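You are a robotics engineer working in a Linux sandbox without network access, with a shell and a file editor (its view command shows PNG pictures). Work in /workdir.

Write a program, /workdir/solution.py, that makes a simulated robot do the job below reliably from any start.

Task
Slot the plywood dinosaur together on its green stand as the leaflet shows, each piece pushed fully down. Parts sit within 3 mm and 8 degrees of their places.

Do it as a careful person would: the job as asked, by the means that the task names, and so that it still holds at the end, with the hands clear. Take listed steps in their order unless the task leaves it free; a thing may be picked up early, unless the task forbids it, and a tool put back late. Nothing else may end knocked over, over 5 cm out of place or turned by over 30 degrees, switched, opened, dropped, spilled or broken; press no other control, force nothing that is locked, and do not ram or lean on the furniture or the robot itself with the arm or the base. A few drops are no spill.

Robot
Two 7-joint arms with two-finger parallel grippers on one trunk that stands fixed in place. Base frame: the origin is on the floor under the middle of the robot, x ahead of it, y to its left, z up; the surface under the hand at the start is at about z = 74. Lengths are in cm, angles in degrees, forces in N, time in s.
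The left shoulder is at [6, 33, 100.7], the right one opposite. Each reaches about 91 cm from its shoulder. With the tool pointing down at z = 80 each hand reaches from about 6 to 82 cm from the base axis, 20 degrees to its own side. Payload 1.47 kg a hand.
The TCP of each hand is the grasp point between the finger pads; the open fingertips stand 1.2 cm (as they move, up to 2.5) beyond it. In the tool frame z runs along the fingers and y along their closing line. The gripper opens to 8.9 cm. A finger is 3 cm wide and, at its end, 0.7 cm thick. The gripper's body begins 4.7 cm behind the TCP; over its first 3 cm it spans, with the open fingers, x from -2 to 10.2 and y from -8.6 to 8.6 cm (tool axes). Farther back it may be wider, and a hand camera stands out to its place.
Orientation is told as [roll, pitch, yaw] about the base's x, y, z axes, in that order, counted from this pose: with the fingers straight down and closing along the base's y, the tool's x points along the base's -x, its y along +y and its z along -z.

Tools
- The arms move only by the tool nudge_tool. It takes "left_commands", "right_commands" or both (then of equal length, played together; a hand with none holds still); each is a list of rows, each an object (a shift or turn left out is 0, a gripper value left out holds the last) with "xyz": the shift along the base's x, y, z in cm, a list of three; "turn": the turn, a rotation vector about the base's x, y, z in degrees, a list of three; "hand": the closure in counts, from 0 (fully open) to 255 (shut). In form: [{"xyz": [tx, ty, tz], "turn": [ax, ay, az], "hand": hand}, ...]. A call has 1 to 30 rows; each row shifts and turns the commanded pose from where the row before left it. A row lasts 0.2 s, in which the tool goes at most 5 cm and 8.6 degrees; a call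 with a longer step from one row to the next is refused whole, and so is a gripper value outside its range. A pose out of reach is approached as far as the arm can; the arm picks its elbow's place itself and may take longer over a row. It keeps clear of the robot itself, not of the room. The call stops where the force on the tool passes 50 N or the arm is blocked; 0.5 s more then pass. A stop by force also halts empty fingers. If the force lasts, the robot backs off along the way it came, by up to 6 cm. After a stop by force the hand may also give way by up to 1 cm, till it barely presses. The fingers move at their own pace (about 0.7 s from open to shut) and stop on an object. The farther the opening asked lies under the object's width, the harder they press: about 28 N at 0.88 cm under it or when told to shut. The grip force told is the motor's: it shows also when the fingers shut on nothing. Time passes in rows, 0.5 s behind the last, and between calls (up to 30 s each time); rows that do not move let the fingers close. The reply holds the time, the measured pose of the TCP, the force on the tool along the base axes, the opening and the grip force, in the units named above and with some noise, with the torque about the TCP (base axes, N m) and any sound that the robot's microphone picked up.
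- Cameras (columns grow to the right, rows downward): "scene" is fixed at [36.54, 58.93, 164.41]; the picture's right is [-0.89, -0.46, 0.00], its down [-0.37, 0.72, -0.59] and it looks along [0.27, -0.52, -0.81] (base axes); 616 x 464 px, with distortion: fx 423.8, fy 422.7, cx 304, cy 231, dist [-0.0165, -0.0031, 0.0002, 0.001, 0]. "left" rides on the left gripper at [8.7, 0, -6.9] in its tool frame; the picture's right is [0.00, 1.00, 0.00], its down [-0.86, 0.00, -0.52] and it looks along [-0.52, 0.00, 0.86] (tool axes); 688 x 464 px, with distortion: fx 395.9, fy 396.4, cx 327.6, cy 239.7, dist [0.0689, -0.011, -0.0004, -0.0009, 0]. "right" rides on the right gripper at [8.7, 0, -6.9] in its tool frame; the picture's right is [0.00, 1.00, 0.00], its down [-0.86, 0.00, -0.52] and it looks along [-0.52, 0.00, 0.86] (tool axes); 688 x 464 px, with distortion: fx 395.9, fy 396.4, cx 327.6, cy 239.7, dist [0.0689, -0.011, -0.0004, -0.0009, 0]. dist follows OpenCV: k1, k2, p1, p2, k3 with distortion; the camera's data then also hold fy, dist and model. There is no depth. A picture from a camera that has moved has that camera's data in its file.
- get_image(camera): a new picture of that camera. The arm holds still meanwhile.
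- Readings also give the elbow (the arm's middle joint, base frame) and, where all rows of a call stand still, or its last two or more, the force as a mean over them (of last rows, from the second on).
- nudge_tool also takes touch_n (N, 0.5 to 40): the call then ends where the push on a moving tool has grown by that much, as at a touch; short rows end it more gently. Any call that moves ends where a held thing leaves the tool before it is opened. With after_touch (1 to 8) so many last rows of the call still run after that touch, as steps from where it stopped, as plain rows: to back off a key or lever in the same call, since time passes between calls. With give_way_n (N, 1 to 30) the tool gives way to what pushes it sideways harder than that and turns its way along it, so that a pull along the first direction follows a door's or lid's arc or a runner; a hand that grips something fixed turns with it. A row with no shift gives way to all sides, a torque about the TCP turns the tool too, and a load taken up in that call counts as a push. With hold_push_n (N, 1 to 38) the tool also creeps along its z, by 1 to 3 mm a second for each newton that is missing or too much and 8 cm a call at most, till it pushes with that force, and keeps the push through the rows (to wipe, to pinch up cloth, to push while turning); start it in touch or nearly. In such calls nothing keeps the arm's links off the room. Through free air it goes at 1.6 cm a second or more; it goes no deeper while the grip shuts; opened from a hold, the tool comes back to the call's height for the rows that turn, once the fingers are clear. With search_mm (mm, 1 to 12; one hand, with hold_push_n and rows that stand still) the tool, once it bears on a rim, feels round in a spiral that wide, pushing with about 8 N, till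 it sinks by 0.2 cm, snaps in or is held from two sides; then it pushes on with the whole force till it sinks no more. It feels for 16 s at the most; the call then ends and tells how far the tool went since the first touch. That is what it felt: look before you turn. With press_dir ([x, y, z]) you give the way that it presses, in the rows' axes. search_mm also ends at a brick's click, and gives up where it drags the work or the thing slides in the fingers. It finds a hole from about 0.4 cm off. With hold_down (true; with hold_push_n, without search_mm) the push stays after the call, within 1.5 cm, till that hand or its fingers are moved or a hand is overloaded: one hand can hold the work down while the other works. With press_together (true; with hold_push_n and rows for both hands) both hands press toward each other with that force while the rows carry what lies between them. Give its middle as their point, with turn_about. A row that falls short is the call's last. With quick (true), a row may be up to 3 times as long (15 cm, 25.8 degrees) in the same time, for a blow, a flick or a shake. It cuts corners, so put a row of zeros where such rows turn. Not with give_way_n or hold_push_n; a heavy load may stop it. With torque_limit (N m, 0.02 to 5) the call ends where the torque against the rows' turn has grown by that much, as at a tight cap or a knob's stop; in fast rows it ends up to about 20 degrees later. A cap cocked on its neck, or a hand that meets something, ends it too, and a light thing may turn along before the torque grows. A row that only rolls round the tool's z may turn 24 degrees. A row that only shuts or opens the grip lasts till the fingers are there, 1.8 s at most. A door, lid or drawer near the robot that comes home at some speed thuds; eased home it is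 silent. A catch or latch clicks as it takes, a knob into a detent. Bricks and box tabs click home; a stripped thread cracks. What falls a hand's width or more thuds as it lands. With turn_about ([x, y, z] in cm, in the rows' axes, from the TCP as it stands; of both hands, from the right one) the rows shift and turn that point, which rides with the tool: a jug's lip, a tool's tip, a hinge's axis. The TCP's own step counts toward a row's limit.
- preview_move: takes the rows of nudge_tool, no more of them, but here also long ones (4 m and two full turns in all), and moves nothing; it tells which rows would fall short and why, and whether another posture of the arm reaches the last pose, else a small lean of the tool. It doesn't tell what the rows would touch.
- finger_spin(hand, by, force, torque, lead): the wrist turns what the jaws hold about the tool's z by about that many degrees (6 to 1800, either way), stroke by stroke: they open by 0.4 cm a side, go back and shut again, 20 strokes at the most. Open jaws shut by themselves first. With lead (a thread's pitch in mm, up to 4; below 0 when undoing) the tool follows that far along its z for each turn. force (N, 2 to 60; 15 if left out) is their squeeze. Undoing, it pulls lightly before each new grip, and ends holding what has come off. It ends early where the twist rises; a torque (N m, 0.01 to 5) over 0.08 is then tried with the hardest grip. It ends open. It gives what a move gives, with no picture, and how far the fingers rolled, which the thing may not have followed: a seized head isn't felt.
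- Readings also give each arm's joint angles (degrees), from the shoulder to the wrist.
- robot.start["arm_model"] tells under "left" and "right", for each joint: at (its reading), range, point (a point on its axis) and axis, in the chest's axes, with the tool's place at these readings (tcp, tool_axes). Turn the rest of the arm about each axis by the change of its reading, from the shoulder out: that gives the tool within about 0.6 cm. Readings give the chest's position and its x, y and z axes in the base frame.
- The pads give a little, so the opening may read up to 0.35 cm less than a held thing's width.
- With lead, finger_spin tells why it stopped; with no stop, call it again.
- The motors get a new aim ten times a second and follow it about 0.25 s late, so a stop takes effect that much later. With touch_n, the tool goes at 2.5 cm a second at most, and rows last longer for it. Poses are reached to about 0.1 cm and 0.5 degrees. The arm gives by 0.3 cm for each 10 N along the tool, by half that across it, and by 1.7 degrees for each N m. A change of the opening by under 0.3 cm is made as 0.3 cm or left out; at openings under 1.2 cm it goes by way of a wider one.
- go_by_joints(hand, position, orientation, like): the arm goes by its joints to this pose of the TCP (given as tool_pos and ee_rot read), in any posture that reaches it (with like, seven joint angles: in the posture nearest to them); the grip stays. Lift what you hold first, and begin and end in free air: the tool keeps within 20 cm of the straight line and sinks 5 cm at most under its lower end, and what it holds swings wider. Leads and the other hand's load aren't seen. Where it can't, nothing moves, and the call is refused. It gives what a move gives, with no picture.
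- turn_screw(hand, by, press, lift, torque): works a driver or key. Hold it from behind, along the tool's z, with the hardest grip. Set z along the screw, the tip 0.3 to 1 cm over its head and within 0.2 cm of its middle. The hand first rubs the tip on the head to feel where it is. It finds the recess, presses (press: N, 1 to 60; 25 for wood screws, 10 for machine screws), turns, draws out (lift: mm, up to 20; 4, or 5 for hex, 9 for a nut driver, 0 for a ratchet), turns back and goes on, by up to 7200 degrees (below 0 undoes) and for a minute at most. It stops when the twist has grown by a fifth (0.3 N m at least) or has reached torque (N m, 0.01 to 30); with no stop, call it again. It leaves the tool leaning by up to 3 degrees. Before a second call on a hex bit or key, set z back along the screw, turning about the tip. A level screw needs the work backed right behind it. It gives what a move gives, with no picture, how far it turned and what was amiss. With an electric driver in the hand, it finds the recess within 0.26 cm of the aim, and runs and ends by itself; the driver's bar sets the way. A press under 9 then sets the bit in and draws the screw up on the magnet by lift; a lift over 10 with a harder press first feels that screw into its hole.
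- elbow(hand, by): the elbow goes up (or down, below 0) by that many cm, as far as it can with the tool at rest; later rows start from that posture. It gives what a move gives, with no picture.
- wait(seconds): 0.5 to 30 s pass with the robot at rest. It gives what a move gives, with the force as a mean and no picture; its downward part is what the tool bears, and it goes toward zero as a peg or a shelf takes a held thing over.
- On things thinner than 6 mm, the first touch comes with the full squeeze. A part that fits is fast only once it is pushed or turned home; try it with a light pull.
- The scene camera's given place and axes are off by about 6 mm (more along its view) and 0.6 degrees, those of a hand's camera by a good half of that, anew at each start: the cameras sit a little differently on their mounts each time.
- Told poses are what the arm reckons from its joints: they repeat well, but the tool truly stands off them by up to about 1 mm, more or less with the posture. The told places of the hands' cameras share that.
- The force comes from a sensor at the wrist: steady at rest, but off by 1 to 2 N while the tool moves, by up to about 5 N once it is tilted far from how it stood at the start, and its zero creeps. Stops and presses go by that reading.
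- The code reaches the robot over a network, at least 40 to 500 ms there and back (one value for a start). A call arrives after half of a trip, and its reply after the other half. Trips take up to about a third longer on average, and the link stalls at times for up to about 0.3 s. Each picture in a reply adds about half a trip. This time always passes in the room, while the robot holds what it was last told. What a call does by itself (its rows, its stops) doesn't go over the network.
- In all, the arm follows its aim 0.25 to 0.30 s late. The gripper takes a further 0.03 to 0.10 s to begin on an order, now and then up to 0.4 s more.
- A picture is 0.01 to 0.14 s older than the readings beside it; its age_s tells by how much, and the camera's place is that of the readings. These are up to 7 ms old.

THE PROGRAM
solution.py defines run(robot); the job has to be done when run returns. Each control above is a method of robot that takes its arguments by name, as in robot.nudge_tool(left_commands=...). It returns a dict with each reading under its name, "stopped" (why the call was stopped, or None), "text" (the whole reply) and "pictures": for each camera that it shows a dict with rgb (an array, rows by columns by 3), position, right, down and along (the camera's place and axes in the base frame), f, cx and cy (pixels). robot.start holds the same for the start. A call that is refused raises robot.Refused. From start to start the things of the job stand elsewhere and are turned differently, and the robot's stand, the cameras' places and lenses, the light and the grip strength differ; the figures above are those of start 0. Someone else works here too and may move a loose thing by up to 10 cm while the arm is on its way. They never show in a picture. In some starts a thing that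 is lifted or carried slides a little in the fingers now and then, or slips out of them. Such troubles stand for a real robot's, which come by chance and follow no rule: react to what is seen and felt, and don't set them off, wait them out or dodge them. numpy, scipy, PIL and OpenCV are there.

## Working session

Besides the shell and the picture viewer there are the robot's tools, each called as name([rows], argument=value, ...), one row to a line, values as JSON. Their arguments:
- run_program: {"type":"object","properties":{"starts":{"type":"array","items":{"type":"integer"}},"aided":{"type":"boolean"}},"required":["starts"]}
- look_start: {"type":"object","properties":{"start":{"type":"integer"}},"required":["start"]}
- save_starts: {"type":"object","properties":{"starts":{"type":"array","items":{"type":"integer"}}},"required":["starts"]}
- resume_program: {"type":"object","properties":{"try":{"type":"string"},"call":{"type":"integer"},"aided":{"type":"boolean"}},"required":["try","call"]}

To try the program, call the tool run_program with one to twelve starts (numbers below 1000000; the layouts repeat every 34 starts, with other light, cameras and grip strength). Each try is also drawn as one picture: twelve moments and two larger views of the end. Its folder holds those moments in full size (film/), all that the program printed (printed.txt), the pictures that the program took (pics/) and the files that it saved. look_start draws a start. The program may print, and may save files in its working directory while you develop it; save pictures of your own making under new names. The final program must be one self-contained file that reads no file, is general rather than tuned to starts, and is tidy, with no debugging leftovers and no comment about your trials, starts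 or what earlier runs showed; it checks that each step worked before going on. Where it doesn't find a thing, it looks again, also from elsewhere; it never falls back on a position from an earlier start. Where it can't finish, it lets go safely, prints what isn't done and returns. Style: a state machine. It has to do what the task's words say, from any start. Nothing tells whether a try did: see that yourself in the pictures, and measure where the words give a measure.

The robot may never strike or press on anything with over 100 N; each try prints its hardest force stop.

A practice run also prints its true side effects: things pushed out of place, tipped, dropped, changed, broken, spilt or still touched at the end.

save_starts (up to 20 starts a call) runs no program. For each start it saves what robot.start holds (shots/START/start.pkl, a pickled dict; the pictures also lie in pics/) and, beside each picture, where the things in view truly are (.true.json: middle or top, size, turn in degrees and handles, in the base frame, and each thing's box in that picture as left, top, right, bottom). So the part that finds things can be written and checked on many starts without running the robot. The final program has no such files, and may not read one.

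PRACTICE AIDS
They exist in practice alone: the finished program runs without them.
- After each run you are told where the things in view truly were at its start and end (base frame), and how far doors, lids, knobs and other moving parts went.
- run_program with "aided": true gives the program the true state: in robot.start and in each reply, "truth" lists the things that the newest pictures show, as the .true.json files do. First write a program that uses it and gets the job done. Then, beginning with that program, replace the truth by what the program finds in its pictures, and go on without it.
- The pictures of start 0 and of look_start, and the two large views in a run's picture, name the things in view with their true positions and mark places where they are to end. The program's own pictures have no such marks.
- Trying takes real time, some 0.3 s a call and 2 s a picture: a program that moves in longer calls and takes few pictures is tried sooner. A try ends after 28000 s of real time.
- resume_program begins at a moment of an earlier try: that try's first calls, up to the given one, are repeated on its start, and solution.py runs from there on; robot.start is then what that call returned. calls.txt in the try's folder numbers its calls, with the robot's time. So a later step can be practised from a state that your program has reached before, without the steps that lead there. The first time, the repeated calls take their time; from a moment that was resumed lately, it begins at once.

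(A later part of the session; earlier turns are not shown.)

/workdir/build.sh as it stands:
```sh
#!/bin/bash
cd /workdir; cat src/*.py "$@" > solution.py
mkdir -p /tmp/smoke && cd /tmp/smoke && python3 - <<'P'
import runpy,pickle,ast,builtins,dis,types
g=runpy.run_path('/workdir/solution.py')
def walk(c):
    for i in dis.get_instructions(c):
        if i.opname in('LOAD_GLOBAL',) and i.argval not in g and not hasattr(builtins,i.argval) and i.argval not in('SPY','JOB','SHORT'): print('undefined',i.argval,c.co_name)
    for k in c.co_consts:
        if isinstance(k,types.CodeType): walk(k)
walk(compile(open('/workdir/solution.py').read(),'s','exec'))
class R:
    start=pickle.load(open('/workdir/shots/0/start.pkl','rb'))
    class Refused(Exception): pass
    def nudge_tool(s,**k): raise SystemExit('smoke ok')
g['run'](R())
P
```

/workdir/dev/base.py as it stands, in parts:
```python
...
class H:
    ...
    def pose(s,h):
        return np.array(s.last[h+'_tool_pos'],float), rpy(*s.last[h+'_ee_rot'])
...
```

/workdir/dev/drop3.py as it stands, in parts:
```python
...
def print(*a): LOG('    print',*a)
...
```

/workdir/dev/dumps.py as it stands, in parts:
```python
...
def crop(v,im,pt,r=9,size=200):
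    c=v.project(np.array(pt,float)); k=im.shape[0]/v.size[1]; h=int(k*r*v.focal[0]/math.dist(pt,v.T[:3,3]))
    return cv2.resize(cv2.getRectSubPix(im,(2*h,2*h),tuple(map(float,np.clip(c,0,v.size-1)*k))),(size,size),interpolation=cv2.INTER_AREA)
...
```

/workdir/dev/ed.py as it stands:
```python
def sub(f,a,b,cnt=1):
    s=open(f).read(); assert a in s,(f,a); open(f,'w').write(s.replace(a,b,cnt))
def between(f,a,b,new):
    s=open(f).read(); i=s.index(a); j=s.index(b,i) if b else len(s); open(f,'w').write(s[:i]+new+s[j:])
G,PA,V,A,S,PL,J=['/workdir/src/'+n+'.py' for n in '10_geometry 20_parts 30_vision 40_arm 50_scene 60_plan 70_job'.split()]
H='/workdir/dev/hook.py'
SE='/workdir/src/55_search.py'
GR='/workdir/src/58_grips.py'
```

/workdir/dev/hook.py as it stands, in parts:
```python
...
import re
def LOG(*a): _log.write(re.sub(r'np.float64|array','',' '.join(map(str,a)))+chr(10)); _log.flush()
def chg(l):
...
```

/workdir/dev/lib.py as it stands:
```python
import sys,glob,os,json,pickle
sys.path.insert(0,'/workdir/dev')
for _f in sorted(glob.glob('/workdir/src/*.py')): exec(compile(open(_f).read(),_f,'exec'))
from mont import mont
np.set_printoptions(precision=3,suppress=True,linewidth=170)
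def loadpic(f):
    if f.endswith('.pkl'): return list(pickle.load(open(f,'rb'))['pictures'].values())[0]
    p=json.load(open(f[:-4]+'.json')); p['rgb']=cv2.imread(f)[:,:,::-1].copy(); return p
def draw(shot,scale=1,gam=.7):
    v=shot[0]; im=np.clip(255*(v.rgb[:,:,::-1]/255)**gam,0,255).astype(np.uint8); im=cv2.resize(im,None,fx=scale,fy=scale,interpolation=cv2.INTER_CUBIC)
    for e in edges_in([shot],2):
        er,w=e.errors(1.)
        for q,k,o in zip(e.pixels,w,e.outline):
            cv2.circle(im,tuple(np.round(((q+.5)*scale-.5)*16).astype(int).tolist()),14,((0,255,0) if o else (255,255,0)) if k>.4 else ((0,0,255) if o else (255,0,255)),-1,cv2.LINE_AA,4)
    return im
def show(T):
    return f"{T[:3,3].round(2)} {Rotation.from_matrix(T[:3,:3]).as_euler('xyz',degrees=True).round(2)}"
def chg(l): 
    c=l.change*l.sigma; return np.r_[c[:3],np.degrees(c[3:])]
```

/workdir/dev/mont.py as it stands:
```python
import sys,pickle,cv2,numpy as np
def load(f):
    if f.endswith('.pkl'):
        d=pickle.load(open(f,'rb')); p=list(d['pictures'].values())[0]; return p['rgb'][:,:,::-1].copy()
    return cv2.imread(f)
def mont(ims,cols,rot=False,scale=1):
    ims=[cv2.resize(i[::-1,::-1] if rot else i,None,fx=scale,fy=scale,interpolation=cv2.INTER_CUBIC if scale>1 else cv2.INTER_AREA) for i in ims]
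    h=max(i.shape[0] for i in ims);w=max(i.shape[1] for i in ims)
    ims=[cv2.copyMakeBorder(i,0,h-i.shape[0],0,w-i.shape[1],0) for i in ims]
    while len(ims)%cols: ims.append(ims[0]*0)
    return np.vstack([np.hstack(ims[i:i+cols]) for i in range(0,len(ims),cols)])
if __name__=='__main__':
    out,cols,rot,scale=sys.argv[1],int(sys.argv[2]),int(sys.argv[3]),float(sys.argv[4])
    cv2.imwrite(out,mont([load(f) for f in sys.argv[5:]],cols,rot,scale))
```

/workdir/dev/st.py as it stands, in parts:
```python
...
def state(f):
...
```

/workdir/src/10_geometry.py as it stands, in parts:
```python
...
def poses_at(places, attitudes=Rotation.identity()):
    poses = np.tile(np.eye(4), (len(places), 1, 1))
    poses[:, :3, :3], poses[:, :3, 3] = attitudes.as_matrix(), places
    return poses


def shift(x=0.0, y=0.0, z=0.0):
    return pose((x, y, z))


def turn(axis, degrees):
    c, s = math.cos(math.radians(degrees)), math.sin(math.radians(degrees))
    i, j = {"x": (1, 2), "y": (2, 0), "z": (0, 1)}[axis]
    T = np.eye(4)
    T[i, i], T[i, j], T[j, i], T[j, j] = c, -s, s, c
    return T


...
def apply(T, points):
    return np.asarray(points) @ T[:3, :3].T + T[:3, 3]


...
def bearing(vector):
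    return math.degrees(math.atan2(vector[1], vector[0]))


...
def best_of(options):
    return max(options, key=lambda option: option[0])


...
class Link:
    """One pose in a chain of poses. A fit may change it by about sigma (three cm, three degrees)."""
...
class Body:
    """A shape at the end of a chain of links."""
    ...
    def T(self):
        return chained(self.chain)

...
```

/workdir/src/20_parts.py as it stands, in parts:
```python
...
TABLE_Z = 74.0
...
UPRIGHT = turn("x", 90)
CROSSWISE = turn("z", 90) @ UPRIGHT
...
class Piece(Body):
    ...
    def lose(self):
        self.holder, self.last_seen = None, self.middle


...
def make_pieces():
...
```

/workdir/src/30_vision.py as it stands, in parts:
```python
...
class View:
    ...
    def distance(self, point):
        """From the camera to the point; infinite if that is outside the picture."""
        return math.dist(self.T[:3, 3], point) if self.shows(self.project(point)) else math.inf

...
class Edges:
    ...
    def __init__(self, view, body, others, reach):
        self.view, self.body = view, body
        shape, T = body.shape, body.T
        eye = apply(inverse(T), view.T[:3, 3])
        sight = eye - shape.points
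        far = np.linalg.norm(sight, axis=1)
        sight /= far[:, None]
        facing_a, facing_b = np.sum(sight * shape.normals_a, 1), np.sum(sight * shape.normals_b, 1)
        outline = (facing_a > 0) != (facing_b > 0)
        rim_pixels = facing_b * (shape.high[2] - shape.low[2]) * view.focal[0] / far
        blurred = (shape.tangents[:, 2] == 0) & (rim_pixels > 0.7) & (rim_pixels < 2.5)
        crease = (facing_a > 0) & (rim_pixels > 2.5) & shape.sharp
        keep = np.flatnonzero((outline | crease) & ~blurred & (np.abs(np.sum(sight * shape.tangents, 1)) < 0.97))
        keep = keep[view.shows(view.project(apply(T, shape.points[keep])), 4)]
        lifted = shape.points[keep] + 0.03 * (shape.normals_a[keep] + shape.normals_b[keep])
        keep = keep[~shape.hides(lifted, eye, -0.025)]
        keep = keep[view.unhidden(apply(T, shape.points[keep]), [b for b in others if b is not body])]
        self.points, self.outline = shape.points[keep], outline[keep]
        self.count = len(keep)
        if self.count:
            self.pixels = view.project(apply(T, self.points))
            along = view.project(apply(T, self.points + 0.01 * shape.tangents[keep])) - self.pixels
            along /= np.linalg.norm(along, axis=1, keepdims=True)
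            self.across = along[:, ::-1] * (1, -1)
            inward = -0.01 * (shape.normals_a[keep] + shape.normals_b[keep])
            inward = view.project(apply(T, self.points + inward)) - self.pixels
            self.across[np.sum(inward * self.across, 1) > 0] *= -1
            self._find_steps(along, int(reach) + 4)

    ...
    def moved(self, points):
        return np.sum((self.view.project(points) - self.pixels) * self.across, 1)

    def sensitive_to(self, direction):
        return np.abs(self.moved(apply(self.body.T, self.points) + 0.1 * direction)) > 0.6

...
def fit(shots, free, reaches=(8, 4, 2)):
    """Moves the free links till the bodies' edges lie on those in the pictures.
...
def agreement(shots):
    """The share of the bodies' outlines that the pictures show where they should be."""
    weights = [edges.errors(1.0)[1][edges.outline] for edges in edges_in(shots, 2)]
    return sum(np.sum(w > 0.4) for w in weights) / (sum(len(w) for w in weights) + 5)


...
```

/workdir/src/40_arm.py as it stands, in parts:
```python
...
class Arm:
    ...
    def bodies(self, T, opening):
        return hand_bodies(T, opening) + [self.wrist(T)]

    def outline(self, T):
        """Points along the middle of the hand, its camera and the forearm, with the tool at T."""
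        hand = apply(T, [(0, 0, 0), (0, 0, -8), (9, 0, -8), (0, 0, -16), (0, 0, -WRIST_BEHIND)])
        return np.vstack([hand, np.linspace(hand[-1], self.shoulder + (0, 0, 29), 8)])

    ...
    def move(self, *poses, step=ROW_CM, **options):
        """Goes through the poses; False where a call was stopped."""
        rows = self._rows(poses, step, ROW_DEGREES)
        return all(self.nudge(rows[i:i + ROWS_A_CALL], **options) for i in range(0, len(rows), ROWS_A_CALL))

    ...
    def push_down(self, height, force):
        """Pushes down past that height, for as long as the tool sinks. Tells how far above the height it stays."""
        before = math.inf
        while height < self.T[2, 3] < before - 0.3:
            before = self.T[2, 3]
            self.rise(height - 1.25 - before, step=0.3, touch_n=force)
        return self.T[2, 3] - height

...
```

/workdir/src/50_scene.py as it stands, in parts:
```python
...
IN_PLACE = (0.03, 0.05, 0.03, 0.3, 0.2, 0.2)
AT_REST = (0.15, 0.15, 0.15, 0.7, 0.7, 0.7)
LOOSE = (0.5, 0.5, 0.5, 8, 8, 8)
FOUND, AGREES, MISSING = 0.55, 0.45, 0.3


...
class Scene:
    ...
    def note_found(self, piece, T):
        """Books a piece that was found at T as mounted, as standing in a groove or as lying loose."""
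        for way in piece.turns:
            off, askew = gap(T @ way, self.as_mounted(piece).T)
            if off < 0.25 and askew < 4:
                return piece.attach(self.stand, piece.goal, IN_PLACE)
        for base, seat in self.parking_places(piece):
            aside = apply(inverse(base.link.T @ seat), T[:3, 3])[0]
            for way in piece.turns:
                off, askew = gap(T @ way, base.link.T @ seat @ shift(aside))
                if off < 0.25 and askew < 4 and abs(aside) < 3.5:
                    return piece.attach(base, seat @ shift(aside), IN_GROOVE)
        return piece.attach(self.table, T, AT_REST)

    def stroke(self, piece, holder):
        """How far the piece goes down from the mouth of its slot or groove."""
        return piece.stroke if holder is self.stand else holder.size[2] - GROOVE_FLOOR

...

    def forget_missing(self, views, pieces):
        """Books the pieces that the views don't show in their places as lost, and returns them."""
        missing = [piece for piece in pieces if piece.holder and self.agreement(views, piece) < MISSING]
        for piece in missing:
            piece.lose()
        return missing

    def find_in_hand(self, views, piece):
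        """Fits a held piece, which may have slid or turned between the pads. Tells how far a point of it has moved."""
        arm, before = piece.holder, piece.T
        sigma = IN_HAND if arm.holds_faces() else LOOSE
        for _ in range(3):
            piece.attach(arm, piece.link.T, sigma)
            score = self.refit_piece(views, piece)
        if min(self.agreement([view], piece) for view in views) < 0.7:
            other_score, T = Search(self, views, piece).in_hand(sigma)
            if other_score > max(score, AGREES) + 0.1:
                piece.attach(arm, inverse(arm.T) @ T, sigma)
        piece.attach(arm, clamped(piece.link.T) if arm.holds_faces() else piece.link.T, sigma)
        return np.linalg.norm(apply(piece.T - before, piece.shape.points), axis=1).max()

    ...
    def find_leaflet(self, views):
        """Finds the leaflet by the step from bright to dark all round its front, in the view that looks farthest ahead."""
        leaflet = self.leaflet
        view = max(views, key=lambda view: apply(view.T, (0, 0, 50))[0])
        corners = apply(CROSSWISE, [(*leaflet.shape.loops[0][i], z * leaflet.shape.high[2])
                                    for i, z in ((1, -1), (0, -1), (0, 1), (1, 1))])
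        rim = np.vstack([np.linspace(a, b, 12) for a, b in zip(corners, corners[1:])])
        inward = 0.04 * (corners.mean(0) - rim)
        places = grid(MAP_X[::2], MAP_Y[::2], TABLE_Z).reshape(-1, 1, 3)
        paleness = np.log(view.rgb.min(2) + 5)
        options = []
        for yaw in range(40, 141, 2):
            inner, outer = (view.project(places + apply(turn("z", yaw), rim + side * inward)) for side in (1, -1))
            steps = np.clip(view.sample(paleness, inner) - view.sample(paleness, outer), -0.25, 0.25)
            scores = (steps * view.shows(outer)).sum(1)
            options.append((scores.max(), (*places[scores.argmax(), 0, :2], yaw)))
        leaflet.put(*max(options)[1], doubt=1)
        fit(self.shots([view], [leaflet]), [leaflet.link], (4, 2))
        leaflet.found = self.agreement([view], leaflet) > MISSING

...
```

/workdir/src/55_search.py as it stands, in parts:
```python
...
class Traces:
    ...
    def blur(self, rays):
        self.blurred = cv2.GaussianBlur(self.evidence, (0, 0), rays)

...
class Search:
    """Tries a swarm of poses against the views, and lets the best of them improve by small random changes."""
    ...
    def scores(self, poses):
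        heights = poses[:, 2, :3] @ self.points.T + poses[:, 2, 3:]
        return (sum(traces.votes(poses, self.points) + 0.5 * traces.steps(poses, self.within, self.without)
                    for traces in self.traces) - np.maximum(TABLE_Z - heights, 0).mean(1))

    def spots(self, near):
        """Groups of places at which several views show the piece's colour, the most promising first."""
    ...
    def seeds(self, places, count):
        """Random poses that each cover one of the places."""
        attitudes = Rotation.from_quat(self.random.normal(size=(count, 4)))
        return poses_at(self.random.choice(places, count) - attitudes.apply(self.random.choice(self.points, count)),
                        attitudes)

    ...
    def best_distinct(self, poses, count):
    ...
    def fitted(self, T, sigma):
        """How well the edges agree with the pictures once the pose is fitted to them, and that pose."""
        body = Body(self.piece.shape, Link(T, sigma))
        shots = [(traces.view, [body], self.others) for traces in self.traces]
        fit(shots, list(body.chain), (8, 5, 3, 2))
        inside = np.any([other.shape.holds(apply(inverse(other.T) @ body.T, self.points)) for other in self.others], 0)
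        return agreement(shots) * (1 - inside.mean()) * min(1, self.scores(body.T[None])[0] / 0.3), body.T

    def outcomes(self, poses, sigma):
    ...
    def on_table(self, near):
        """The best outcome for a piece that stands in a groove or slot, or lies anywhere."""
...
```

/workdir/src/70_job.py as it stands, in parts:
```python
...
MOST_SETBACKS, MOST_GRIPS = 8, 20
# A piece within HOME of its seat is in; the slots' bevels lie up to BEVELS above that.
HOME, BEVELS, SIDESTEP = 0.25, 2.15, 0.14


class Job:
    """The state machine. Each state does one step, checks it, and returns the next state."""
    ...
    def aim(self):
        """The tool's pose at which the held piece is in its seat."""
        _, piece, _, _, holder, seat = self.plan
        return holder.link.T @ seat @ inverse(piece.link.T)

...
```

```bash
cd /workdir && python3 - <<'E'
exec(open('dev/ed.py').read())
sub(V,"        keep = np.flatnonzero((outline | crease) & ~blurred & (np.abs(np.sum(sight * shape.tangents, 1)) < 0.97))\n",
"        end_on = np.abs(np.sum(sight * shape.tangents, 1))\n        keep = np.flatnonzero((outline | crease) & ~blurred & (end_on < 0.97))\n")
sub(V,"self.points, self.outline = shape.points[keep], outline[keep]","self.points, self.outline, self.end_on = shape.points[keep], outline[keep], end_on[keep]")
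sub(V,"        return np.abs(self.moved(apply(self.body.T, self.points) + 0.1 * direction)) > 0.6",
"        return (np.abs(self.moved(apply(self.body.T, self.points) + 0.1 * direction)) > 0.6) & (self.end_on < 0.8)")
sub(S,"AT_REST = (","IN_SLOT = (0.03, 0.5, 0.03, 0.3, 0.2, 0.2)\nAT_REST = (")
between(S,"    def forget_missing(","    def find_in_hand",'''    def stands_proud(self, views, piece):
        """Measures whether a mounted piece is not fully down."""
        link = Link(piece.goal, IN_SLOT)
        body = Body(piece.shape, self.stand.link, link)
        fit([(view, [body], self.bodies(without=[piece])) for view in views], [link], (8, 5, 3, 2))
        return link.T[2, 3] - piece.goal[2, 3] > HOME

    def forget_missing(self, views, pieces):
        """Books the pieces that the views don't show in their places as lost, and returns them."""
        missing = [piece for piece in pieces if piece.holder and self.agreement(views, piece) < MISSING
                   or piece.holder is self.stand and self.stands_proud(views, piece)]
        for piece in missing:
            piece.lose()
        return missing

''')
sub(S,"FOUND, AGREES, MISSING = 0.55, 0.45, 0.3\n","# How far a piece may be from its seat and still count as in it.\nHOME = 0.25\n# Bounds on the share of a thing's outline that the pictures bear out.\nFOUND, AGREES, MISSING = 0.55, 0.45, 0.3\n")
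sub(S,"if off < 0.25 and askew < 4:","if off < HOME and askew < 4:")
sub(S,"if off < 0.25 and askew < 4 and","if off < HOME and askew < 4 and")
sub(J,"# A piece within HOME of its seat is in; the slots' bevels lie up to BEVELS above that.\nHOME, BEVELS, SIDESTEP = 0.25, 2.15, 0.14\n","# A piece that stops up to BEVELS short of home bears on the bevel of a slot.\nBEVELS, SIDESTEP = 2.15, 0.14\n")
E
cat src/55_search.py; cat dev/t_lost.py; cat dev/st.py; ls runs/*/state_*lost*
```

```text
# ---------------------------------------------------------------- finding a piece in any pose

class Traces:
    """What one view says about a missing piece, ray by ray: for it where its colour shows and nothing
    known accounts for that, against it where another colour shows."""

    FOCAL, FAR = 160, 150

    def __init__(self, view, colour, bodies, backdrop):
        self.half = (view.size / view.focal * self.FOCAL / 2).astype(int)
        self.from_base = inverse(view.T)
        eye = view.T[:3, 3]
        ends = apply(view.T, grid(*(np.arange(-n, n + 1) / self.FOCAL for n in self.half), 1) * self.FAR)
        pixels = view.project(ends)
        to_table = (eye[2] - TABLE_Z) / np.maximum(eye[2] - ends[..., 2], 1e-3)
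        bodies = [*bodies, *view.blinds]
        cuts = np.array([body.shape.cuts(apply(inverse(body.T), ends.reshape(-1, 3)), apply(inverse(body.T), eye), 0.1)
                         .reshape(to_table.shape) for body in bodies] + [to_table])
        self.depth = np.float32(cuts.min(0) * self.FAR + 1) * view.shows(pixels)
        self.depth[[0, -1]] = self.depth[:, [0, -1]] = 0

        match, rgb = view.match(colour, pixels), view.sample(view.rgb, pixels) + 1
        brightness = rgb.sum(-1)
        tint = rgb / brightness[..., None]
        brighter = brightness * cv2.blur(match, (61, 61)) / (cv2.blur(match * brightness, (61, 61)) + 1)
        foremost = cuts.argmin(0)
        known = backdrop[map_cells(eye + (ends - eye) * to_table[..., None])] & (foremost == len(bodies))
        known = known * np.clip((1.5 - brighter) / 0.25, 0, 1)
        for i, body in enumerate(bodies):
            covered = foremost == i
            likeness = 1
            if body.shape.colour:
                own = tint[covered & (view.match(body.shape.colour, pixels) > 0.5)]
                likeness = len(own) and np.clip(2 - np.linalg.norm(tint - np.median(own, 0), axis=-1) / 0.035, 0, 1)
            known = np.maximum(known, likeness * cv2.dilate(np.uint8(covered), np.ones((3, 3))))
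        mismatch = 1 - np.maximum(match, 0.8 * view.match(colour, pixels, IN_SHADE))
        self.evidence = cv2.medianBlur(np.float32(match * (1 - known)), 3) - 0.7 * mismatch
        self.view, self.match, self.shade = view, match * (brightness > np.median(brightness) / 2), np.log(brightness)
        self.blur(0.5)

    def blur(self, rays):
        self.blurred = cv2.GaussianBlur(self.evidence, (0, 0), rays)

    def _rays(self, poses, points):
        """The ray of each point in each pose, and its weight: none if hidden, most on a near face that looks this way."""
        local = np.float32(self.from_base @ poses)
        x, y, z = (local[:, axis, :3] @ np.float32(points.T) + local[:, axis, 3:] for axis in range(3))
        z = np.maximum(z, 1)
        column, row = (np.clip(u * self.FOCAL / z + n + 0.5, 0, 2 * n).astype(int) for u, n in zip((x, y), self.half))
        sight = np.stack([x.mean(1), y.mean(1), z.mean(1)], 1)
        far = np.linalg.norm(sight, axis=1)
        size = (0.25 + 0.75 * np.abs(np.sum(sight * local[:, :3, 2], 1)) / far) * (36 / np.maximum(far, 30)) ** 2
        return (row, column), size[:, None] * (z < self.depth[row, column])

    def votes(self, poses, points):
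        """For each pose, the mean evidence at the piece's points."""
        rays, weights = self._rays(poses, points)
        return (self.blurred[rays] * weights).mean(1)

    def steps(self, poses, within, without):
        """For each pose, how much of the outline has a step in brightness across it."""
        (inner, weights), (outer, outer_weights) = self._rays(poses, within), self._rays(poses, without)
        steps = np.minimum(np.abs(self.shade[inner] - self.shade[outer]) / 0.12, 1)
        return (steps * self.match[inner] * np.minimum(weights, outer_weights)).mean(1)


class Search:
    """Tries a swarm of poses against the views, and lets the best of them improve by small random changes."""

    def __init__(self, scene, views, piece):
        self.scene, self.piece, shape = scene, piece, piece.shape
        self.others = scene.bodies(without=[piece])
        self.traces = [Traces(view, shape.colour, self.others, scene.backdrop[shape.colour]) for view in views]
        self.points = shape.inner_points(math.sqrt(shape.area / 70), 0.1)
        rim, outward = (array[::round(shape.radius / 2)] for array in shape.rim())
        self.within, self.without = rim - 0.35 * outward, rim + 0.5 * outward
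        self.random = np.random.default_rng(0)

    def scores(self, poses):
        heights = poses[:, 2, :3] @ self.points.T + poses[:, 2, 3:]
        return (sum(traces.votes(poses, self.points) + 0.5 * traces.steps(poses, self.within, self.without)
                    for traces in self.traces) - np.maximum(TABLE_Z - heights, 0).mean(1))

    def spots(self, near):
        """Groups of places at which several views show the piece's colour, the most promising first."""
        places = np.vstack([grid(MAP_X[::2], MAP_Y[::2], TABLE_Z + z).reshape(-1, 3) for z in np.arange(0.4, 22, 1.2)])
        support = sum(traces.votes(poses_at(places), np.zeros((1, 3))) for traces in self.traces)
        support /= 1 + (np.linalg.norm((places - near)[:, :2], axis=1) / 20) ** 2
        for _ in range(6):
            around = np.linalg.norm(places - places[support.argmax()], axis=1) < self.piece.shape.radius + 3
            yield places[around][np.argsort(-support[around])[:round(4 * self.piece.shape.area)]]
            support[around] = -1

    def seeds(self, places, count):
        """Random poses that each cover one of the places."""
        attitudes = Rotation.from_quat(self.random.normal(size=(count, 4)))
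        return poses_at(self.random.choice(places, count) - attitudes.apply(self.random.choice(self.points, count)),
                        attitudes)

    def varied(self, poses, sigma, reach, tries):
        """For each pose, some that lie within about `reach` of it, in the proportions of sigma."""
        shape = self.piece.shape
        levers = np.linalg.norm(self.points.std(0) * (1 - np.eye(3)), axis=1)
        steps = self.random.normal(size=(len(poses), tries, 6)) * np.linspace(0, reach, tries)[:, None]
        shifts, turns = np.split(steps.reshape(-1, 6) * sigma, 2, axis=1)
        turns = Rotation.from_rotvec(turns / max(sigma[3:]) / levers)
        changes = poses_at(shifts / max(sigma[:3]) + shape.middle - turns.apply(shape.middle), turns)
        return poses[:, None] @ changes.reshape(-1, tries, 4, 4)

    def best_distinct(self, poses, count):
        poses = poses[np.argsort(-self.scores(poses))[:5 * count]]
        marks = np.array([[apply(T @ way, self.points[::6]) for way in self.piece.turns] for T in poses])
        kept = []
        for i in range(len(poses)):
            if np.linalg.norm(marks[kept] - marks[i, 0], axis=-1).mean(-1).min(initial=9) > 0.8:
                kept.append(i)
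        return poses[kept[:count]]

    def fitted(self, T, sigma):
        """How well the edges agree with the pictures once the pose is fitted to them, and that pose."""
        body = Body(self.piece.shape, Link(T, sigma))
        shots = [(traces.view, [body], self.others) for traces in self.traces]
        fit(shots, list(body.chain), (8, 5, 3, 2))
        inside = np.any([other.shape.holds(apply(inverse(other.T) @ body.T, self.points)) for other in self.others], 0)
        return agreement(shots) * (1 - inside.mean()) * min(1, self.scores(body.T[None])[0] / 0.3), body.T

    def outcomes(self, poses, sigma):
        for count, blur, reach in ((300, 3, 1.5), (100, 2, 1.0), (40, 1.2, 0.5), (20, 0.7, 0.25)):
            for traces in self.traces:
                traces.blur(blur)
            poses = self.best_distinct(poses, count)
            for _ in range(8):
                trials = self.varied(poses, sigma, reach, 24)
                poses = trials[np.arange(len(poses)), self.scores(np.vstack(trials)).reshape(len(poses), -1).argmax(1)]
        return [self.fitted(T, sigma) for T in self.best_distinct(poses, 8)]

    def on_table(self, near):
        """The best outcome for a piece that stands in a groove or slot, or lies anywhere."""
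        piece, every = self.piece, self.traces
        standing = np.array([base.link.T @ seat @ shift(aside) for base, seat in self.scene.parking_places(piece)
                             for aside in np.arange(-5, 5, 0.25)] + [self.scene.as_mounted(piece).T])
        options = [self.fitted(T, IN_GROOVE) for T in self.best_distinct(standing, round(piece.shape.radius))]
        for places in self.spots(near):
            if best_of(options)[0] > 0.85:
                break
            self.traces = sorted(every, key=lambda traces: traces.view.distance(places[0]))[:8]
            options += self.outcomes(self.seeds(places, 30000), LOOSE)
        return best_of(options)

    def in_hand(self, sigma):
        """The best outcome for a held piece that has slid, or has turned about the line between the pads."""
        pinch = self.piece.holder.T @ shift(z=TIP - 0.5)
        turned = np.array([pinch @ turn("y", angle) @ inverse(pinch) @ self.piece.T for angle in range(-70, 71, 2)])
        return best_of(self.outcomes(np.vstack(self.varied(turned, sigma, 2, 200)), sigma))
from st import *
for f in sys.argv[1:]:
    d,j,S,V=state(f)
    p=next(p for p in S.pieces if not p.holder); w,h=(p.shape.high-p.shape.low)[:2]
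    t=min((t for t in d['truth'] if min(t['size'])<1),key=lambda t:abs(max(t['size'][:2])-w)+abs(t['size'][2]-h))
    t0=time.process_time(); se=Search(S,V[:-4],p); a,T=se.on_table(p.last_seen); pt=apply(T,p.shape.middle)
    views=sorted(V,key=lambda v:v.distance(pt)); c=Search(S,views[:8],p); b,T2=best_of([c.fitted(T,LOOSE),c.on_table(pt)])
    print(f,p.name,round(a,2),pt.round(1),'->',round(b,2),apply(T2,p.shape.middle).round(1),'score',c.scores(T2[None]).round(2),t['centre'],t['tilt'],round(time.process_time()-t0))
from dumps import *
import types,time
st=pickle.load(open('/workdir/shots/0/start.pkl','rb'))
def state(f):
    d=pickle.load(open(f,'rb')); j=Job(types.SimpleNamespace(start=st)); S=j.scene; Hs=S.bases+[S.table,*j.arms]
    for b,pl in zip(S.bases,d['bases']): b.put(*pl,.5); b.found=True
    if d.get('leaflet'): S.leaflet.put(*d['leaflet'],.5); S.leaflet.found=True
    for a,(T,o,h) in zip(j.arms,d['arms']): a.link.reset(T,(0,)*6); a.opening=o; a.holding=h
    for p in list(S.pieces):
        if p.name in d['pieces']: i,T=d['pieces'][p.name]; p.attach(Hs[i],T,IN_GROOVE)
        elif p.name in d['lost']: p.last_seen=d['lost'][p.name]
        else: S.pieces.remove(p)
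    V=[]
    for side,p,T,op in d['pics']:
        p=dict(p,rgb=cv2.imdecode(p['rgb'],1))
        V.append(View(p,(Link(camera_pose(p),(.06,)*6),Link(d['me'][side])),d['white'][side],finger_bodies(T,op)))
    S.backdrop={k:np.pad(v,((0,len(MAP_Y)-v.shape[0]),(0,len(MAP_X)-v.shape[1])),constant_values=True) for k,v in d['backdrop'].items()}; j.tried=d['tried']
    return d,j,S,V
runs/020_start14/state_0304_lost.pkl
runs/020_start14/state_0359_lost.pkl
runs/020_start14/state_0412_lost.pkl
runs/020_start14/state_0465_lost.pkl
runs/021_start15/state_0115_lost.pkl
runs/021_start15/state_0169_lost.pkl
runs/021_start15/state_0222_lost.pkl
runs/021_start15/state_0275_lost.pkl
runs/021_start24/state_0761_lost.pkl
runs/021_start24/state_0821_lost.pkl
runs/021_start24/state_0883_lost.pkl
runs/021_start24/state_0947_lost.pkl
runs/021_start24/state_1110_lost.pkl
runs/021_start24/state_1173_lost.pkl
runs/021_start24/state_1236_lost.pkl
runs/025_start342/state_0057_lost.pkl
runs/025_start342/state_0108_lost.pkl
runs/025_start342/state_0161_lost.pkl
runs/025_start342/state_0212_lost.pkl
runs/025_start342/state_0263_lost.pkl
runs/025_start342/state_0360_lost.pkl
runs/025_start342/state_0413_lost.pkl
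runs/025_start342/state_0464_lost.pkl
runs/025_start342/state_0517_lost.pkl
runs/025_start351/state_0859_lost.pkl
runs/025_start351/state_0917_lost.pkl
runs/025_start351/state_0973_lost.pkl
runs/025_start351/state_1033_lost.pkl
runs/025_start356/state_1008_lost.pkl
runs/025_start356/state_1078_lost.pkl
runs/025_start356/state_1147_lost.pkl
runs/025_start356/state_1216_lost.pkl
runs/029_start376/state_0802_lost.pkl
runs/029_start376/state_0853_lost.pkl
runs/029_start376/state_0905_lost.pkl
runs/029_start376/state_0956_lost.pkl
runs/029_start377/state_1066_lost.pkl
runs/029_start377/state_1140_lost.pkl
runs/029_start377/state_1218_lost.pkl
runs/029_start402/state_0891_lost.pkl
runs/029_start402/state_0949_lost.pkl
runs/029_start402/state_1009_lost.pkl
runs/029_start402/state_1063_lost.pkl
runs/029_start404/state_0745_lost.pkl
runs/029_start404/state_0805_lost.pkl
runs/029_start404/state_0858_lost.pkl
runs/029_start404/state_0914_lost.pkl
```

```bash
cd /workdir/dev && head -20 dumps.py | cut -c1-200; cat > t_edge.py <<'E'
from st import *
for f in sys.argv[1:]:
    d,j,S,V=state(f)
    p=next(p for p in S.pieces if not p.holder); w,h=(p.shape.high-p.shape.low)[:2]
    t=min((t for t in d['truth'] if min(t['size'])<1),key=lambda t:abs(max(t['size'][:2])-w)+abs(t['size'][2]-h))
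    c=np.array(t['centre']); print(f,p.name,t['centre'],t['yaw'],t['tilt'],'last',p.last_seen.round(0))
    se=Search(S,V[:-4],p); print('  spots',[(pl[0].round(0).tolist(),round(np.linalg.norm(pl-c,axis=1).min(),1)) for pl in se.spots(p.last_seen)])
    se.traces=sorted(se.traces,key=lambda tr:tr.view.distance(c))[:8]
    P=np.array([shift(*c)@turn('z',y)@turn('x',x)@turn('z',r)@shift(*-p.shape.middle) for y in range(0,360,4) for x,r in [(90,r) for r in range(78,103,4)]+[(0,0)]])
    for tr in se.traces: tr.blur(.7)
    o=[se.fitted(T,LOOSE) for T in se.best_distinct(P,8)]; a,T=best_of(o)
    print('  near truth',round(a,2),apply(T,p.shape.middle).round(1),'score',se.scores(T[None]).round(2),'agree',round(agreement([(tr.view,[Body(p.shape,Link(T))],se.others) for tr in se.traces]),2),[round(tr.view.distance(c)) if tr.view.distance(c)<999 else -1 for tr in se.traces])
E
export OMP_NUM_THREADS=1 OPENBLAS_NUM_THREADS=1; python3 t_edge.py ../runs/021_start24/state_1110_lost.pkl ../runs/025_start356/state_1008_lost.pkl ../runs/029_start377/state_1066_lost.pkl ../runs/025_start351/state_0859_lost.pkl 2>&1 | sed 's/np.float64//g'
```

```text
from lib import *
def load(f):
    d=pickle.load(open(f,'rb')); S=Scene()
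    for b,(x,y,yaw) in zip(S.bases,d['bases']): b.put(x,y,yaw,.5); b.found=True
    for p in S.pieces:
        if p.name in d['pieces']: i,T=d['pieces'][p.name]; p.attach(S.bases[i],T,IN_GROOVE)
    V=[]
    for side,p,T,op in d['pics']:
        p=dict(p)
        if p['rgb'].ndim<3: p['rgb']=cv2.imdecode(p['rgb'],1)
        V.append(View(p,(Link(camera_pose(p),(.06,)*6),Link(d['me'][side])),d['white'][side],finger_bodies(T,op)))
    return d,S,V,next((p for p in S.pieces if p.name==d['piece']),None)
def crop(v,im,pt,r=9,size=200):
    c=v.project(np.array(pt,float)); k=im.shape[0]/v.size[1]; h=int(k*r*v.focal[0]/math.dist(pt,v.T[:3,3]))
    return cv2.resize(cv2.getRectSubPix(im,(2*h,2*h),tuple(map(float,np.clip(c,0,v.size-1)*k))),(size,size),interpolation=cv2.INTER_AREA)
def plain(v): return np.clip(255*(v.rgb[:,:,::-1]/255)**.8,0,255).astype(np.uint8)
if __name__=='__main__':
    ims=[]
    for f in sorted(glob.glob('runs/017*/drop_*.pkl')):
        if f.endswith('00.pkl'): continue
../runs/021_start24/state_1110_lost.pkl horns [68.1, 24.3, 76.2] -92.0 87 last [61. 22. 95.]
  spots [([65.0, 24.0, 78.0], (0.7)), ([65.0, 10.0, 91.0], (14.6)), ([64.0, -14.0, 77.0], (33.6)), ([58.0, 8.0, 95.0], (20.8)), ([66.0, 29.0, 86.0], (7.2)), ([65.0, 19.0, 85.0], (9.3))]
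  near truth 0.93 [68.  24.3 76.2] score [1.81] agree 0.93 [39, 42, 44, 44, 44, 45, 46, 47]
../runs/025_start356/state_1008_lost.pkl horns [55.1, 55.8, 76.2] -77.0 87 last [61. 55. 96.]
  spots [([52.0, 55.0, 78.0], (0.6)), ([56.0, 43.0, 77.0], (6.4)), ([54.0, 49.0, 88.0], (7.7)), ([52.0, 57.0, 86.0], (8.3)), ([53.0, 37.0, 88.0], (16.6)), ([59.0, 56.0, 74.0], (4.3))]
  near truth 0.23 [55.1 56.1 74.9] score [2.45] agree 0.23 [33, 34, 35, 37, 37, 40, 42, 44]
../runs/029_start377/state_1066_lost.pkl horns [82.7, 49.7, 76.2] 100.0 87 last [76. 48. 99.]
  spots [([79.0, 49.0, 78.0], (0.7)), ([77.0, 47.0, 86.0], (8.4)), ([76.0, 42.0, 77.0], (6.9)), ([80.0, 40.0, 90.0], (11.3)), ([64.0, 48.0, 96.0], (20.3)), ([94.0, 41.0, 77.0], (10.8))]
  near truth 0.32 [83.1 49.9 76. ] score [1.41] agree 0.32 [37, 41, 42, 43, 43, 47, 49, 51]
../runs/025_start351/state_0859_lost.pkl horns [79.3, 47.9, 74.3] -7.0 90 last [60. 44. 92.]
  spots [([75.0, 34.0, 76.0], (11.7)), ([80.0, 37.0, 84.0], (12.0)), ([72.0, 32.0, 85.0], (15.6)), ([52.0, 45.0, 95.0], (30.3)), ([70.0, 32.0, 94.0], (20.9)), ([73.0, 51.0, 96.0], (15.3))]
  near truth 0.9 [79.3 47.9 74.4] score [1.83] agree 0.9 [36, 44, 45, 47, 53, 59, 59, 64]
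```

```bash
cd /workdir/dev && cat > t_edge.py <<'E'
from st import *
ims=[]
for f in sys.argv[1:]:
    d,j,S,V=state(f)
    p=next(p for p in S.pieces if not p.holder); w,h=(p.shape.high-p.shape.low)[:2]
    t=min((t for t in d['truth'] if min(t['size'])<1),key=lambda t:abs(max(t['size'][:2])-w)+abs(t['size'][2]-h))
    c=np.array(t['centre']); vs=sorted(V,key=lambda v:v.distance(c))[:8]
    se=Search(S,vs,p)
    for tr in se.traces: tr.blur(.7)
    o=[se.fitted(shift(*c)@turn('z',t['yaw'])@CROSSWISE@turn('z',r)@shift(*-p.shape.middle),LOOSE) for r in(87,-87)]
    a,T=best_of(o); b,T2=se.on_table(c)
    print(f,[round(x[0],2) for x in o],'score',se.scores(T[None]).round(2),'| search',round(b,2),apply(T2,p.shape.middle).round(1),se.scores(T2[None]).round(2))
    ims.append(np.hstack([crop(v,draw((v,[Body(p.shape,Link(T))],se.others),2),c,7,170) for v in vs]))
cv2.imwrite('../view/edge.jpg',np.vstack(ims))
E
export OMP_NUM_THREADS=1 OPENBLAS_NUM_THREADS=1; python3 t_edge.py ../runs/021_start24/state_1110_lost.pkl ../runs/025_start356/state_1008_lost.pkl ../runs/029_start377/state_1066_lost.pkl 2>&1 | sed 's/np.float64//g'
```

```text
../runs/021_start24/state_1110_lost.pkl [(0.71), (0.92)] score [2.17] | search 0.38 [67.8 25.6 77.4] [2.84]
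../runs/025_start356/state_1008_lost.pkl [(0.9), (0.73)] score [1.83] | search 0.35 [55.6 55.1 78.2] [2.86]
../runs/029_start377/state_1066_lost.pkl [(0.9), (0.72)] score [1.42] | search 0.47 [90.7 42.  88.3] [2.51]
```

View /workdir/view/edge.jpg

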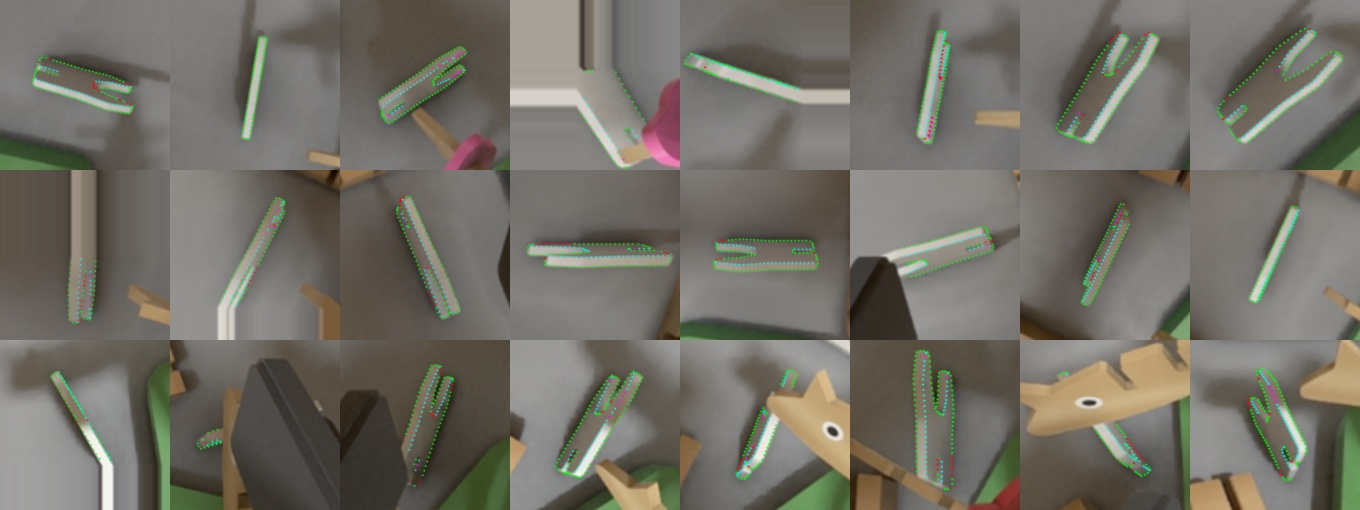

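```bash
cd /workdir && python3 - <<'E'
exec(open('dev/ed.py').read())
sub(SE,"    def varied(self,",'''    def on_edge(self, places, count):
        """Random poses in which the piece stands on the table on one of its long sides, at one of the places."""
        hull = cv2.convexHull(np.float32(self.piece.shape.loops[0]))[:, 0]
        stances = [UPRIGHT @ turn("z", -bearing(b - a)) @ shift(*-a)
                   for a, b in zip(hull, np.roll(hull, -1, 0)) if math.dist(a, b) > 2]
        poses = poses_at(np.zeros((count, 3)), Rotation.from_rotvec(self.random.random((count, 1)) * (0, 0, math.tau)))
        poses = poses @ self.random.choice(stances, count)
        covering = np.einsum("nij,nj->ni", poses[:, :3, :3], self.random.choice(self.points, count))
        poses[:, :2, 3] = (self.random.choice(places, count) - covering)[:, :2]
        return poses

    def varied(self,''')
sub(SE,"            options += self.outcomes(self.seeds(places, 30000), LOOSE)\n","            options += self.outcomes(self.seeds(places, 30000), LOOSE)\n            options += [self.fitted(T, LOOSE) for T in self.best_distinct(self.on_edge(places, 30000), 12)]\n")
E
./build.sh dev/hook.py; head -12 dev/lib.py | cut -c1-200; cd dev; export OMP_NUM_THREADS=1 OPENBLAS_NUM_THREADS=1; (python3 t_lost.py ../runs/021_start24/state_1110_lost.pkl ../runs/025_start356/state_1008_lost.pkl ../runs/029_start377/state_1140_lost.pkl & python3 t_lost.py ../runs/029_start377/state_1066_lost.pkl ../runs/025_start351/state_0859_lost.pkl  ../runs/025_start356/state_1078_lost.pkl; wait) 2>&1 | sed 's/np.float64//g'
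```

```text
import sys,glob,os,json,pickle
sys.path.insert(0,'/workdir/dev')
for _f in sorted(glob.glob('/workdir/src/*.py')): exec(compile(open(_f).read(),_f,'exec'))
from mont import mont
np.set_printoptions(precision=3,suppress=True,linewidth=170)
def loadpic(f):
    if f.endswith('.pkl'): return list(pickle.load(open(f,'rb'))['pictures'].values())[0]
    p=json.load(open(f[:-4]+'.json')); p['rgb']=cv2.imread(f)[:,:,::-1].copy(); return p
def draw(shot,scale=1,gam=.7):
    v=shot[0]; im=np.clip(255*(v.rgb[:,:,::-1]/255)**gam,0,255).astype(np.uint8); im=cv2.resize(im,None,fx=scale,fy=scale,interpolation=cv2.INTER_CUBIC)
    for e in edges_in([shot],2):
        er,w=e.errors(1.)
../runs/029_start377/state_1066_lost.pkl horns 0.68 [95.7 41.7 76.9] -> 0.55 [95.2 42.2 77.5] score [2.97] [82.7, 49.7, 76.2] 87 86
../runs/025_start351/state_0859_lost.pkl horns 0.52 [75.5 34.7 77. ] -> 0.4 [75.1 34.8 78.6] score [4.7] [79.3, 47.9, 74.3] 90 82
../runs/025_start356/state_1078_lost.pkl horns 0.45 [55.5 54.2 78.4] -> 0.39 [55.5 54.3 78.8] score [3.31] [55.1, 55.8, 76.2] 87 90
../runs/021_start24/state_1110_lost.pkl horns 0.46 [67.9 25.4 76.7] -> 0.44 [68.  24.8 76.3] score [2.43] [68.1, 24.3, 76.2] 87 86
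../runs/025_start356/state_1008_lost.pkl horns 0.43 [55.5 54.2 78.2] -> 0.38 [54.8 56.8 77.5] score [2.85] [55.1, 55.8, 76.2] 87 84
../runs/029_start377/state_1140_lost.pkl horns 0.38 [90.3 39.8 81.5] -> 0.39 [91.5 39.4 80.6] score [3.3] [82.7, 49.7, 76.2] 87 89smoke ok
```

```bash
cd /workdir && python3 - <<'E'
exec(open('dev/ed.py').read())
sub(SE,'''        poses = poses_at(np.zeros((count, 3)), Rotation.from_rotvec(self.random.random((count, 1)) * (0, 0, math.tau)))
        poses = poses @ self.random.choice(stances, count)
        covering = np.einsum("nij,nj->ni", poses[:, :3, :3], self.random.choice(self.points, count))
        poses[:, :2, 3] = (self.random.choice(places, count) - covering)[:, :2]
        return poses
''','''        stances = [pose(apply(T, point) * (-1, 0, 0)) @ T for T in stances for point in self.points]
        feet = (self.random.choice(places, count) + self.random.normal(0, 0.5, (count, 3))) * (1, 1, 0) + (0, 0, TABLE_Z)
        headings = Rotation.from_rotvec(self.random.random((count, 1)) * (0, 0, math.tau))
        return poses_at(feet, headings) @ self.random.choice(stances, count)
''')
E
cd dev; export OMP_NUM_THREADS=1 OPENBLAS_NUM_THREADS=1; python3 - <<'E'
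from lib import *
for p in make_pieces():
    hull=cv2.convexHull(np.float32(p.shape.loops[0]))[:,0]
    print(p.name,[round(math.dist(a,b),1) for a,b in zip(hull,np.roll(hull,-1,0)) if math.dist(a,b)>2], [round(apply(UPRIGHT @ turn("z", -bearing(b - a)) @ shift(*-a),p.shape.middle)[2],1).item() for a,b in zip(hull,np.roll(hull,-1,0)) if math.dist(a,b)>2])
E
(python3 t_lost.py ../runs/021_start24/state_1110_lost.pkl ../runs/025_start356/state_1008_lost.pkl ../runs/029_start377/state_1140_lost.pkl & python3 t_lost.py ../runs/029_start377/state_1066_lost.pkl ../runs/025_start351/state_0859_lost.pkl  ../runs/025_start356/state_1078_lost.pkl; wait) 2>&1 | sed 's/np.float64//g'
```

```text
front legs [6.9, 5.1, 2.6, 5.1, 6.9, 8.3] [4.7, 4.6, 7.3, 4.6, 4.7, 7.4]
hind legs [6.9, 5.3, 4.4, 5.3, 6.9, 10.5] [5.8, 5.7, 7.4, 5.7, 5.8, 7.4]
backbone [41.0, 11.0, 3.5, 2.8, 18.6, 3.5] [4.0, 6.5, 6.0, 4.0, 4.2, 18.4]
orange rib [3.9, 3.9, 8.2] [4.0, 4.0, 5.5]
red rib [3.6, 3.6, 6.8] [3.2, 3.2, 4.8]
teal rib [3.8, 3.8, 7.8] [3.8, 3.8, 5.2]
green rib [3.9, 3.9, 8.7] [4.3, 4.3, 5.7]
yellow rib [4.1, 4.1, 8.4] [4.5, 4.5, 5.9]
pink rib [2.9, 2.9, 4.0] [1.7, 1.7, 3.3]
purple rib [3.1, 3.1, 5.0] [2.2, 2.2, 3.9]
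blue rib [3.7, 3.7, 6.1] [2.8, 2.8, 4.4]
horns [5.7, 3.4, 5.7, 3.4] [2.2, 4.1, 2.2, 4.0]
frill [2.5, 2.2, 2.2, 2.3, 2.3, 2.2, 2.2, 2.5, 4.7] [4.6, 4.6, 4.3, 4.1, 4.1, 4.3, 4.6, 4.6, 4.3]
../runs/021_start24/state_1110_lost.pkl horns 0.93 [68.  24.3 76.2] -> 0.92 [68.  24.3 76.2] score [2.18] [68.1, 24.3, 76.2] 87 21
../runs/025_start356/state_1008_lost.pkl horns 0.89 [55.1 55.8 76.2] -> 0.9 [55.1 55.8 76.2] score [1.83] [55.1, 55.8, 76.2] 87 75
../runs/029_start377/state_1140_lost.pkl horns 0.93 [82.7 49.7 76.3] -> 0.89 [82.7 49.7 76.3] score [1.16] [82.7, 49.7, 76.2] 87 23
../runs/029_start377/state_1066_lost.pkl horns 0.89 [82.8 49.7 76.2] -> 0.9 [82.7 49.7 76.2] score [1.39] [82.7, 49.7, 76.2] 87 29
../runs/025_start351/state_0859_lost.pkl horns 0.5 [74.8 33.7 78. ] -> 0.49 [74.8 32.9 78.1] score [2.61] [79.3, 47.9, 74.3] 90 86
../runs/025_start356/state_1078_lost.pkl horns 0.94 [55.1 55.9 76.2] -> 0.91 [55.1 55.8 76.2] score [2.] [55.1, 55.8, 76.2] 87 24
```

```bash
cd /workdir && python3 - <<'E'
exec(open('dev/ed.py').read())
sub(S,"        leaflet = self.leaflet\n        view = max(","        leaflet = self.leaflet\n        if leaflet.found and self.agreement(views, leaflet) > MISSING:\n            return\n        view = max(")
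E
cat dev/drop4.py | head -30; cat > dev/high.py <<'E'
DONE=set()
_ins2=Job.insert
def insert(j):
    _,p,arm,_,holder,_=j.plan
    if p not in DONE and holder is j.scene.stand and p.name in('hind legs','teal rib','yellow rib','purple rib','horns'):
        DONE.add(p); T=pose(p.T[:3,0]*.28)@j.aim(); arm.move(shift(z=j.stroke()+.5)@T,step=1)
        LOG('    NOTE LEFT HIGH',p.name,round(arm.push_down(T[2,3],4),2)); return j.release
    return _ins2(j)
insert.__name__='insert'
Job.insert=insert
E
./build.sh dev/hook.py dev/high.py
```

```text
import random
P_DROP={'wood':.35}; MOST_SETBACKS=4
RND=random.Random(); LEFT={'horns':5,'frill':1,'blue rib':1}; EXTRA=[]
_print=print
def print(*a): LOG('    print',*a)
_carry=Job.carry
def carry(j):
    _,piece,arm,_,holder,_=j.plan
    if LEFT.get(piece.name,0)<=0 or arm.T[2,2]>-.8: return _carry(j)
    LEFT[piece.name]-=1
    if piece.name in FIRST:
        j.rest(arm.other)
        with contextlib.suppress(Trouble): j.travel(arm,pose((FIRST[piece.name]+j.aim()[:3,3]*.5)/1.5,j.aim()[:3,:3]))
    FIRST.setdefault(piece.name,arm.T[:3,3])
    planner,grip=j.planner_for(arm); aim=shift(z=j.stroke()+HOVER)@j.aim(); route=planner.route(arm,arm.T,aim,grip)
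    if not route: return _carry(j)
    rows=arm._rows(route,2.5,8)[:28]
    k=int(len(rows)*RND.random()); rows=rows[:k+2]; rows[k]['hand']=215
    LOG('    NOTE DROP',piece.name)
    SPY.nudge_tool(**{arm.side+'_commands':rows}); SPY.nudge_tool(**{arm.side+'_commands':[{'xyz':[0,0,1.5]}]*2}); arm.nudge([{'hand':255}])
    return j.carry
Job.carry=carry
_bodies=Scene.bodies
Scene.bodies=lambda s,without=(): _bodies(s,without)+[b for b in EXTRA if b not in without]
_sd=Job.set_down
def set_down(j):
    S=j.scene; bad=j.load() or next((p for p in S.pieces if p.holder in(None,S.table)),None) or (S.unmounted() or [None])[0]
    r=_sd(j)
    if bad is None or bad.shape.colour=='wood': return r
    LOG('    NOTE GAVE UP',bad.name); S.pieces.remove(bad); j.setbacks=0smoke ok
```

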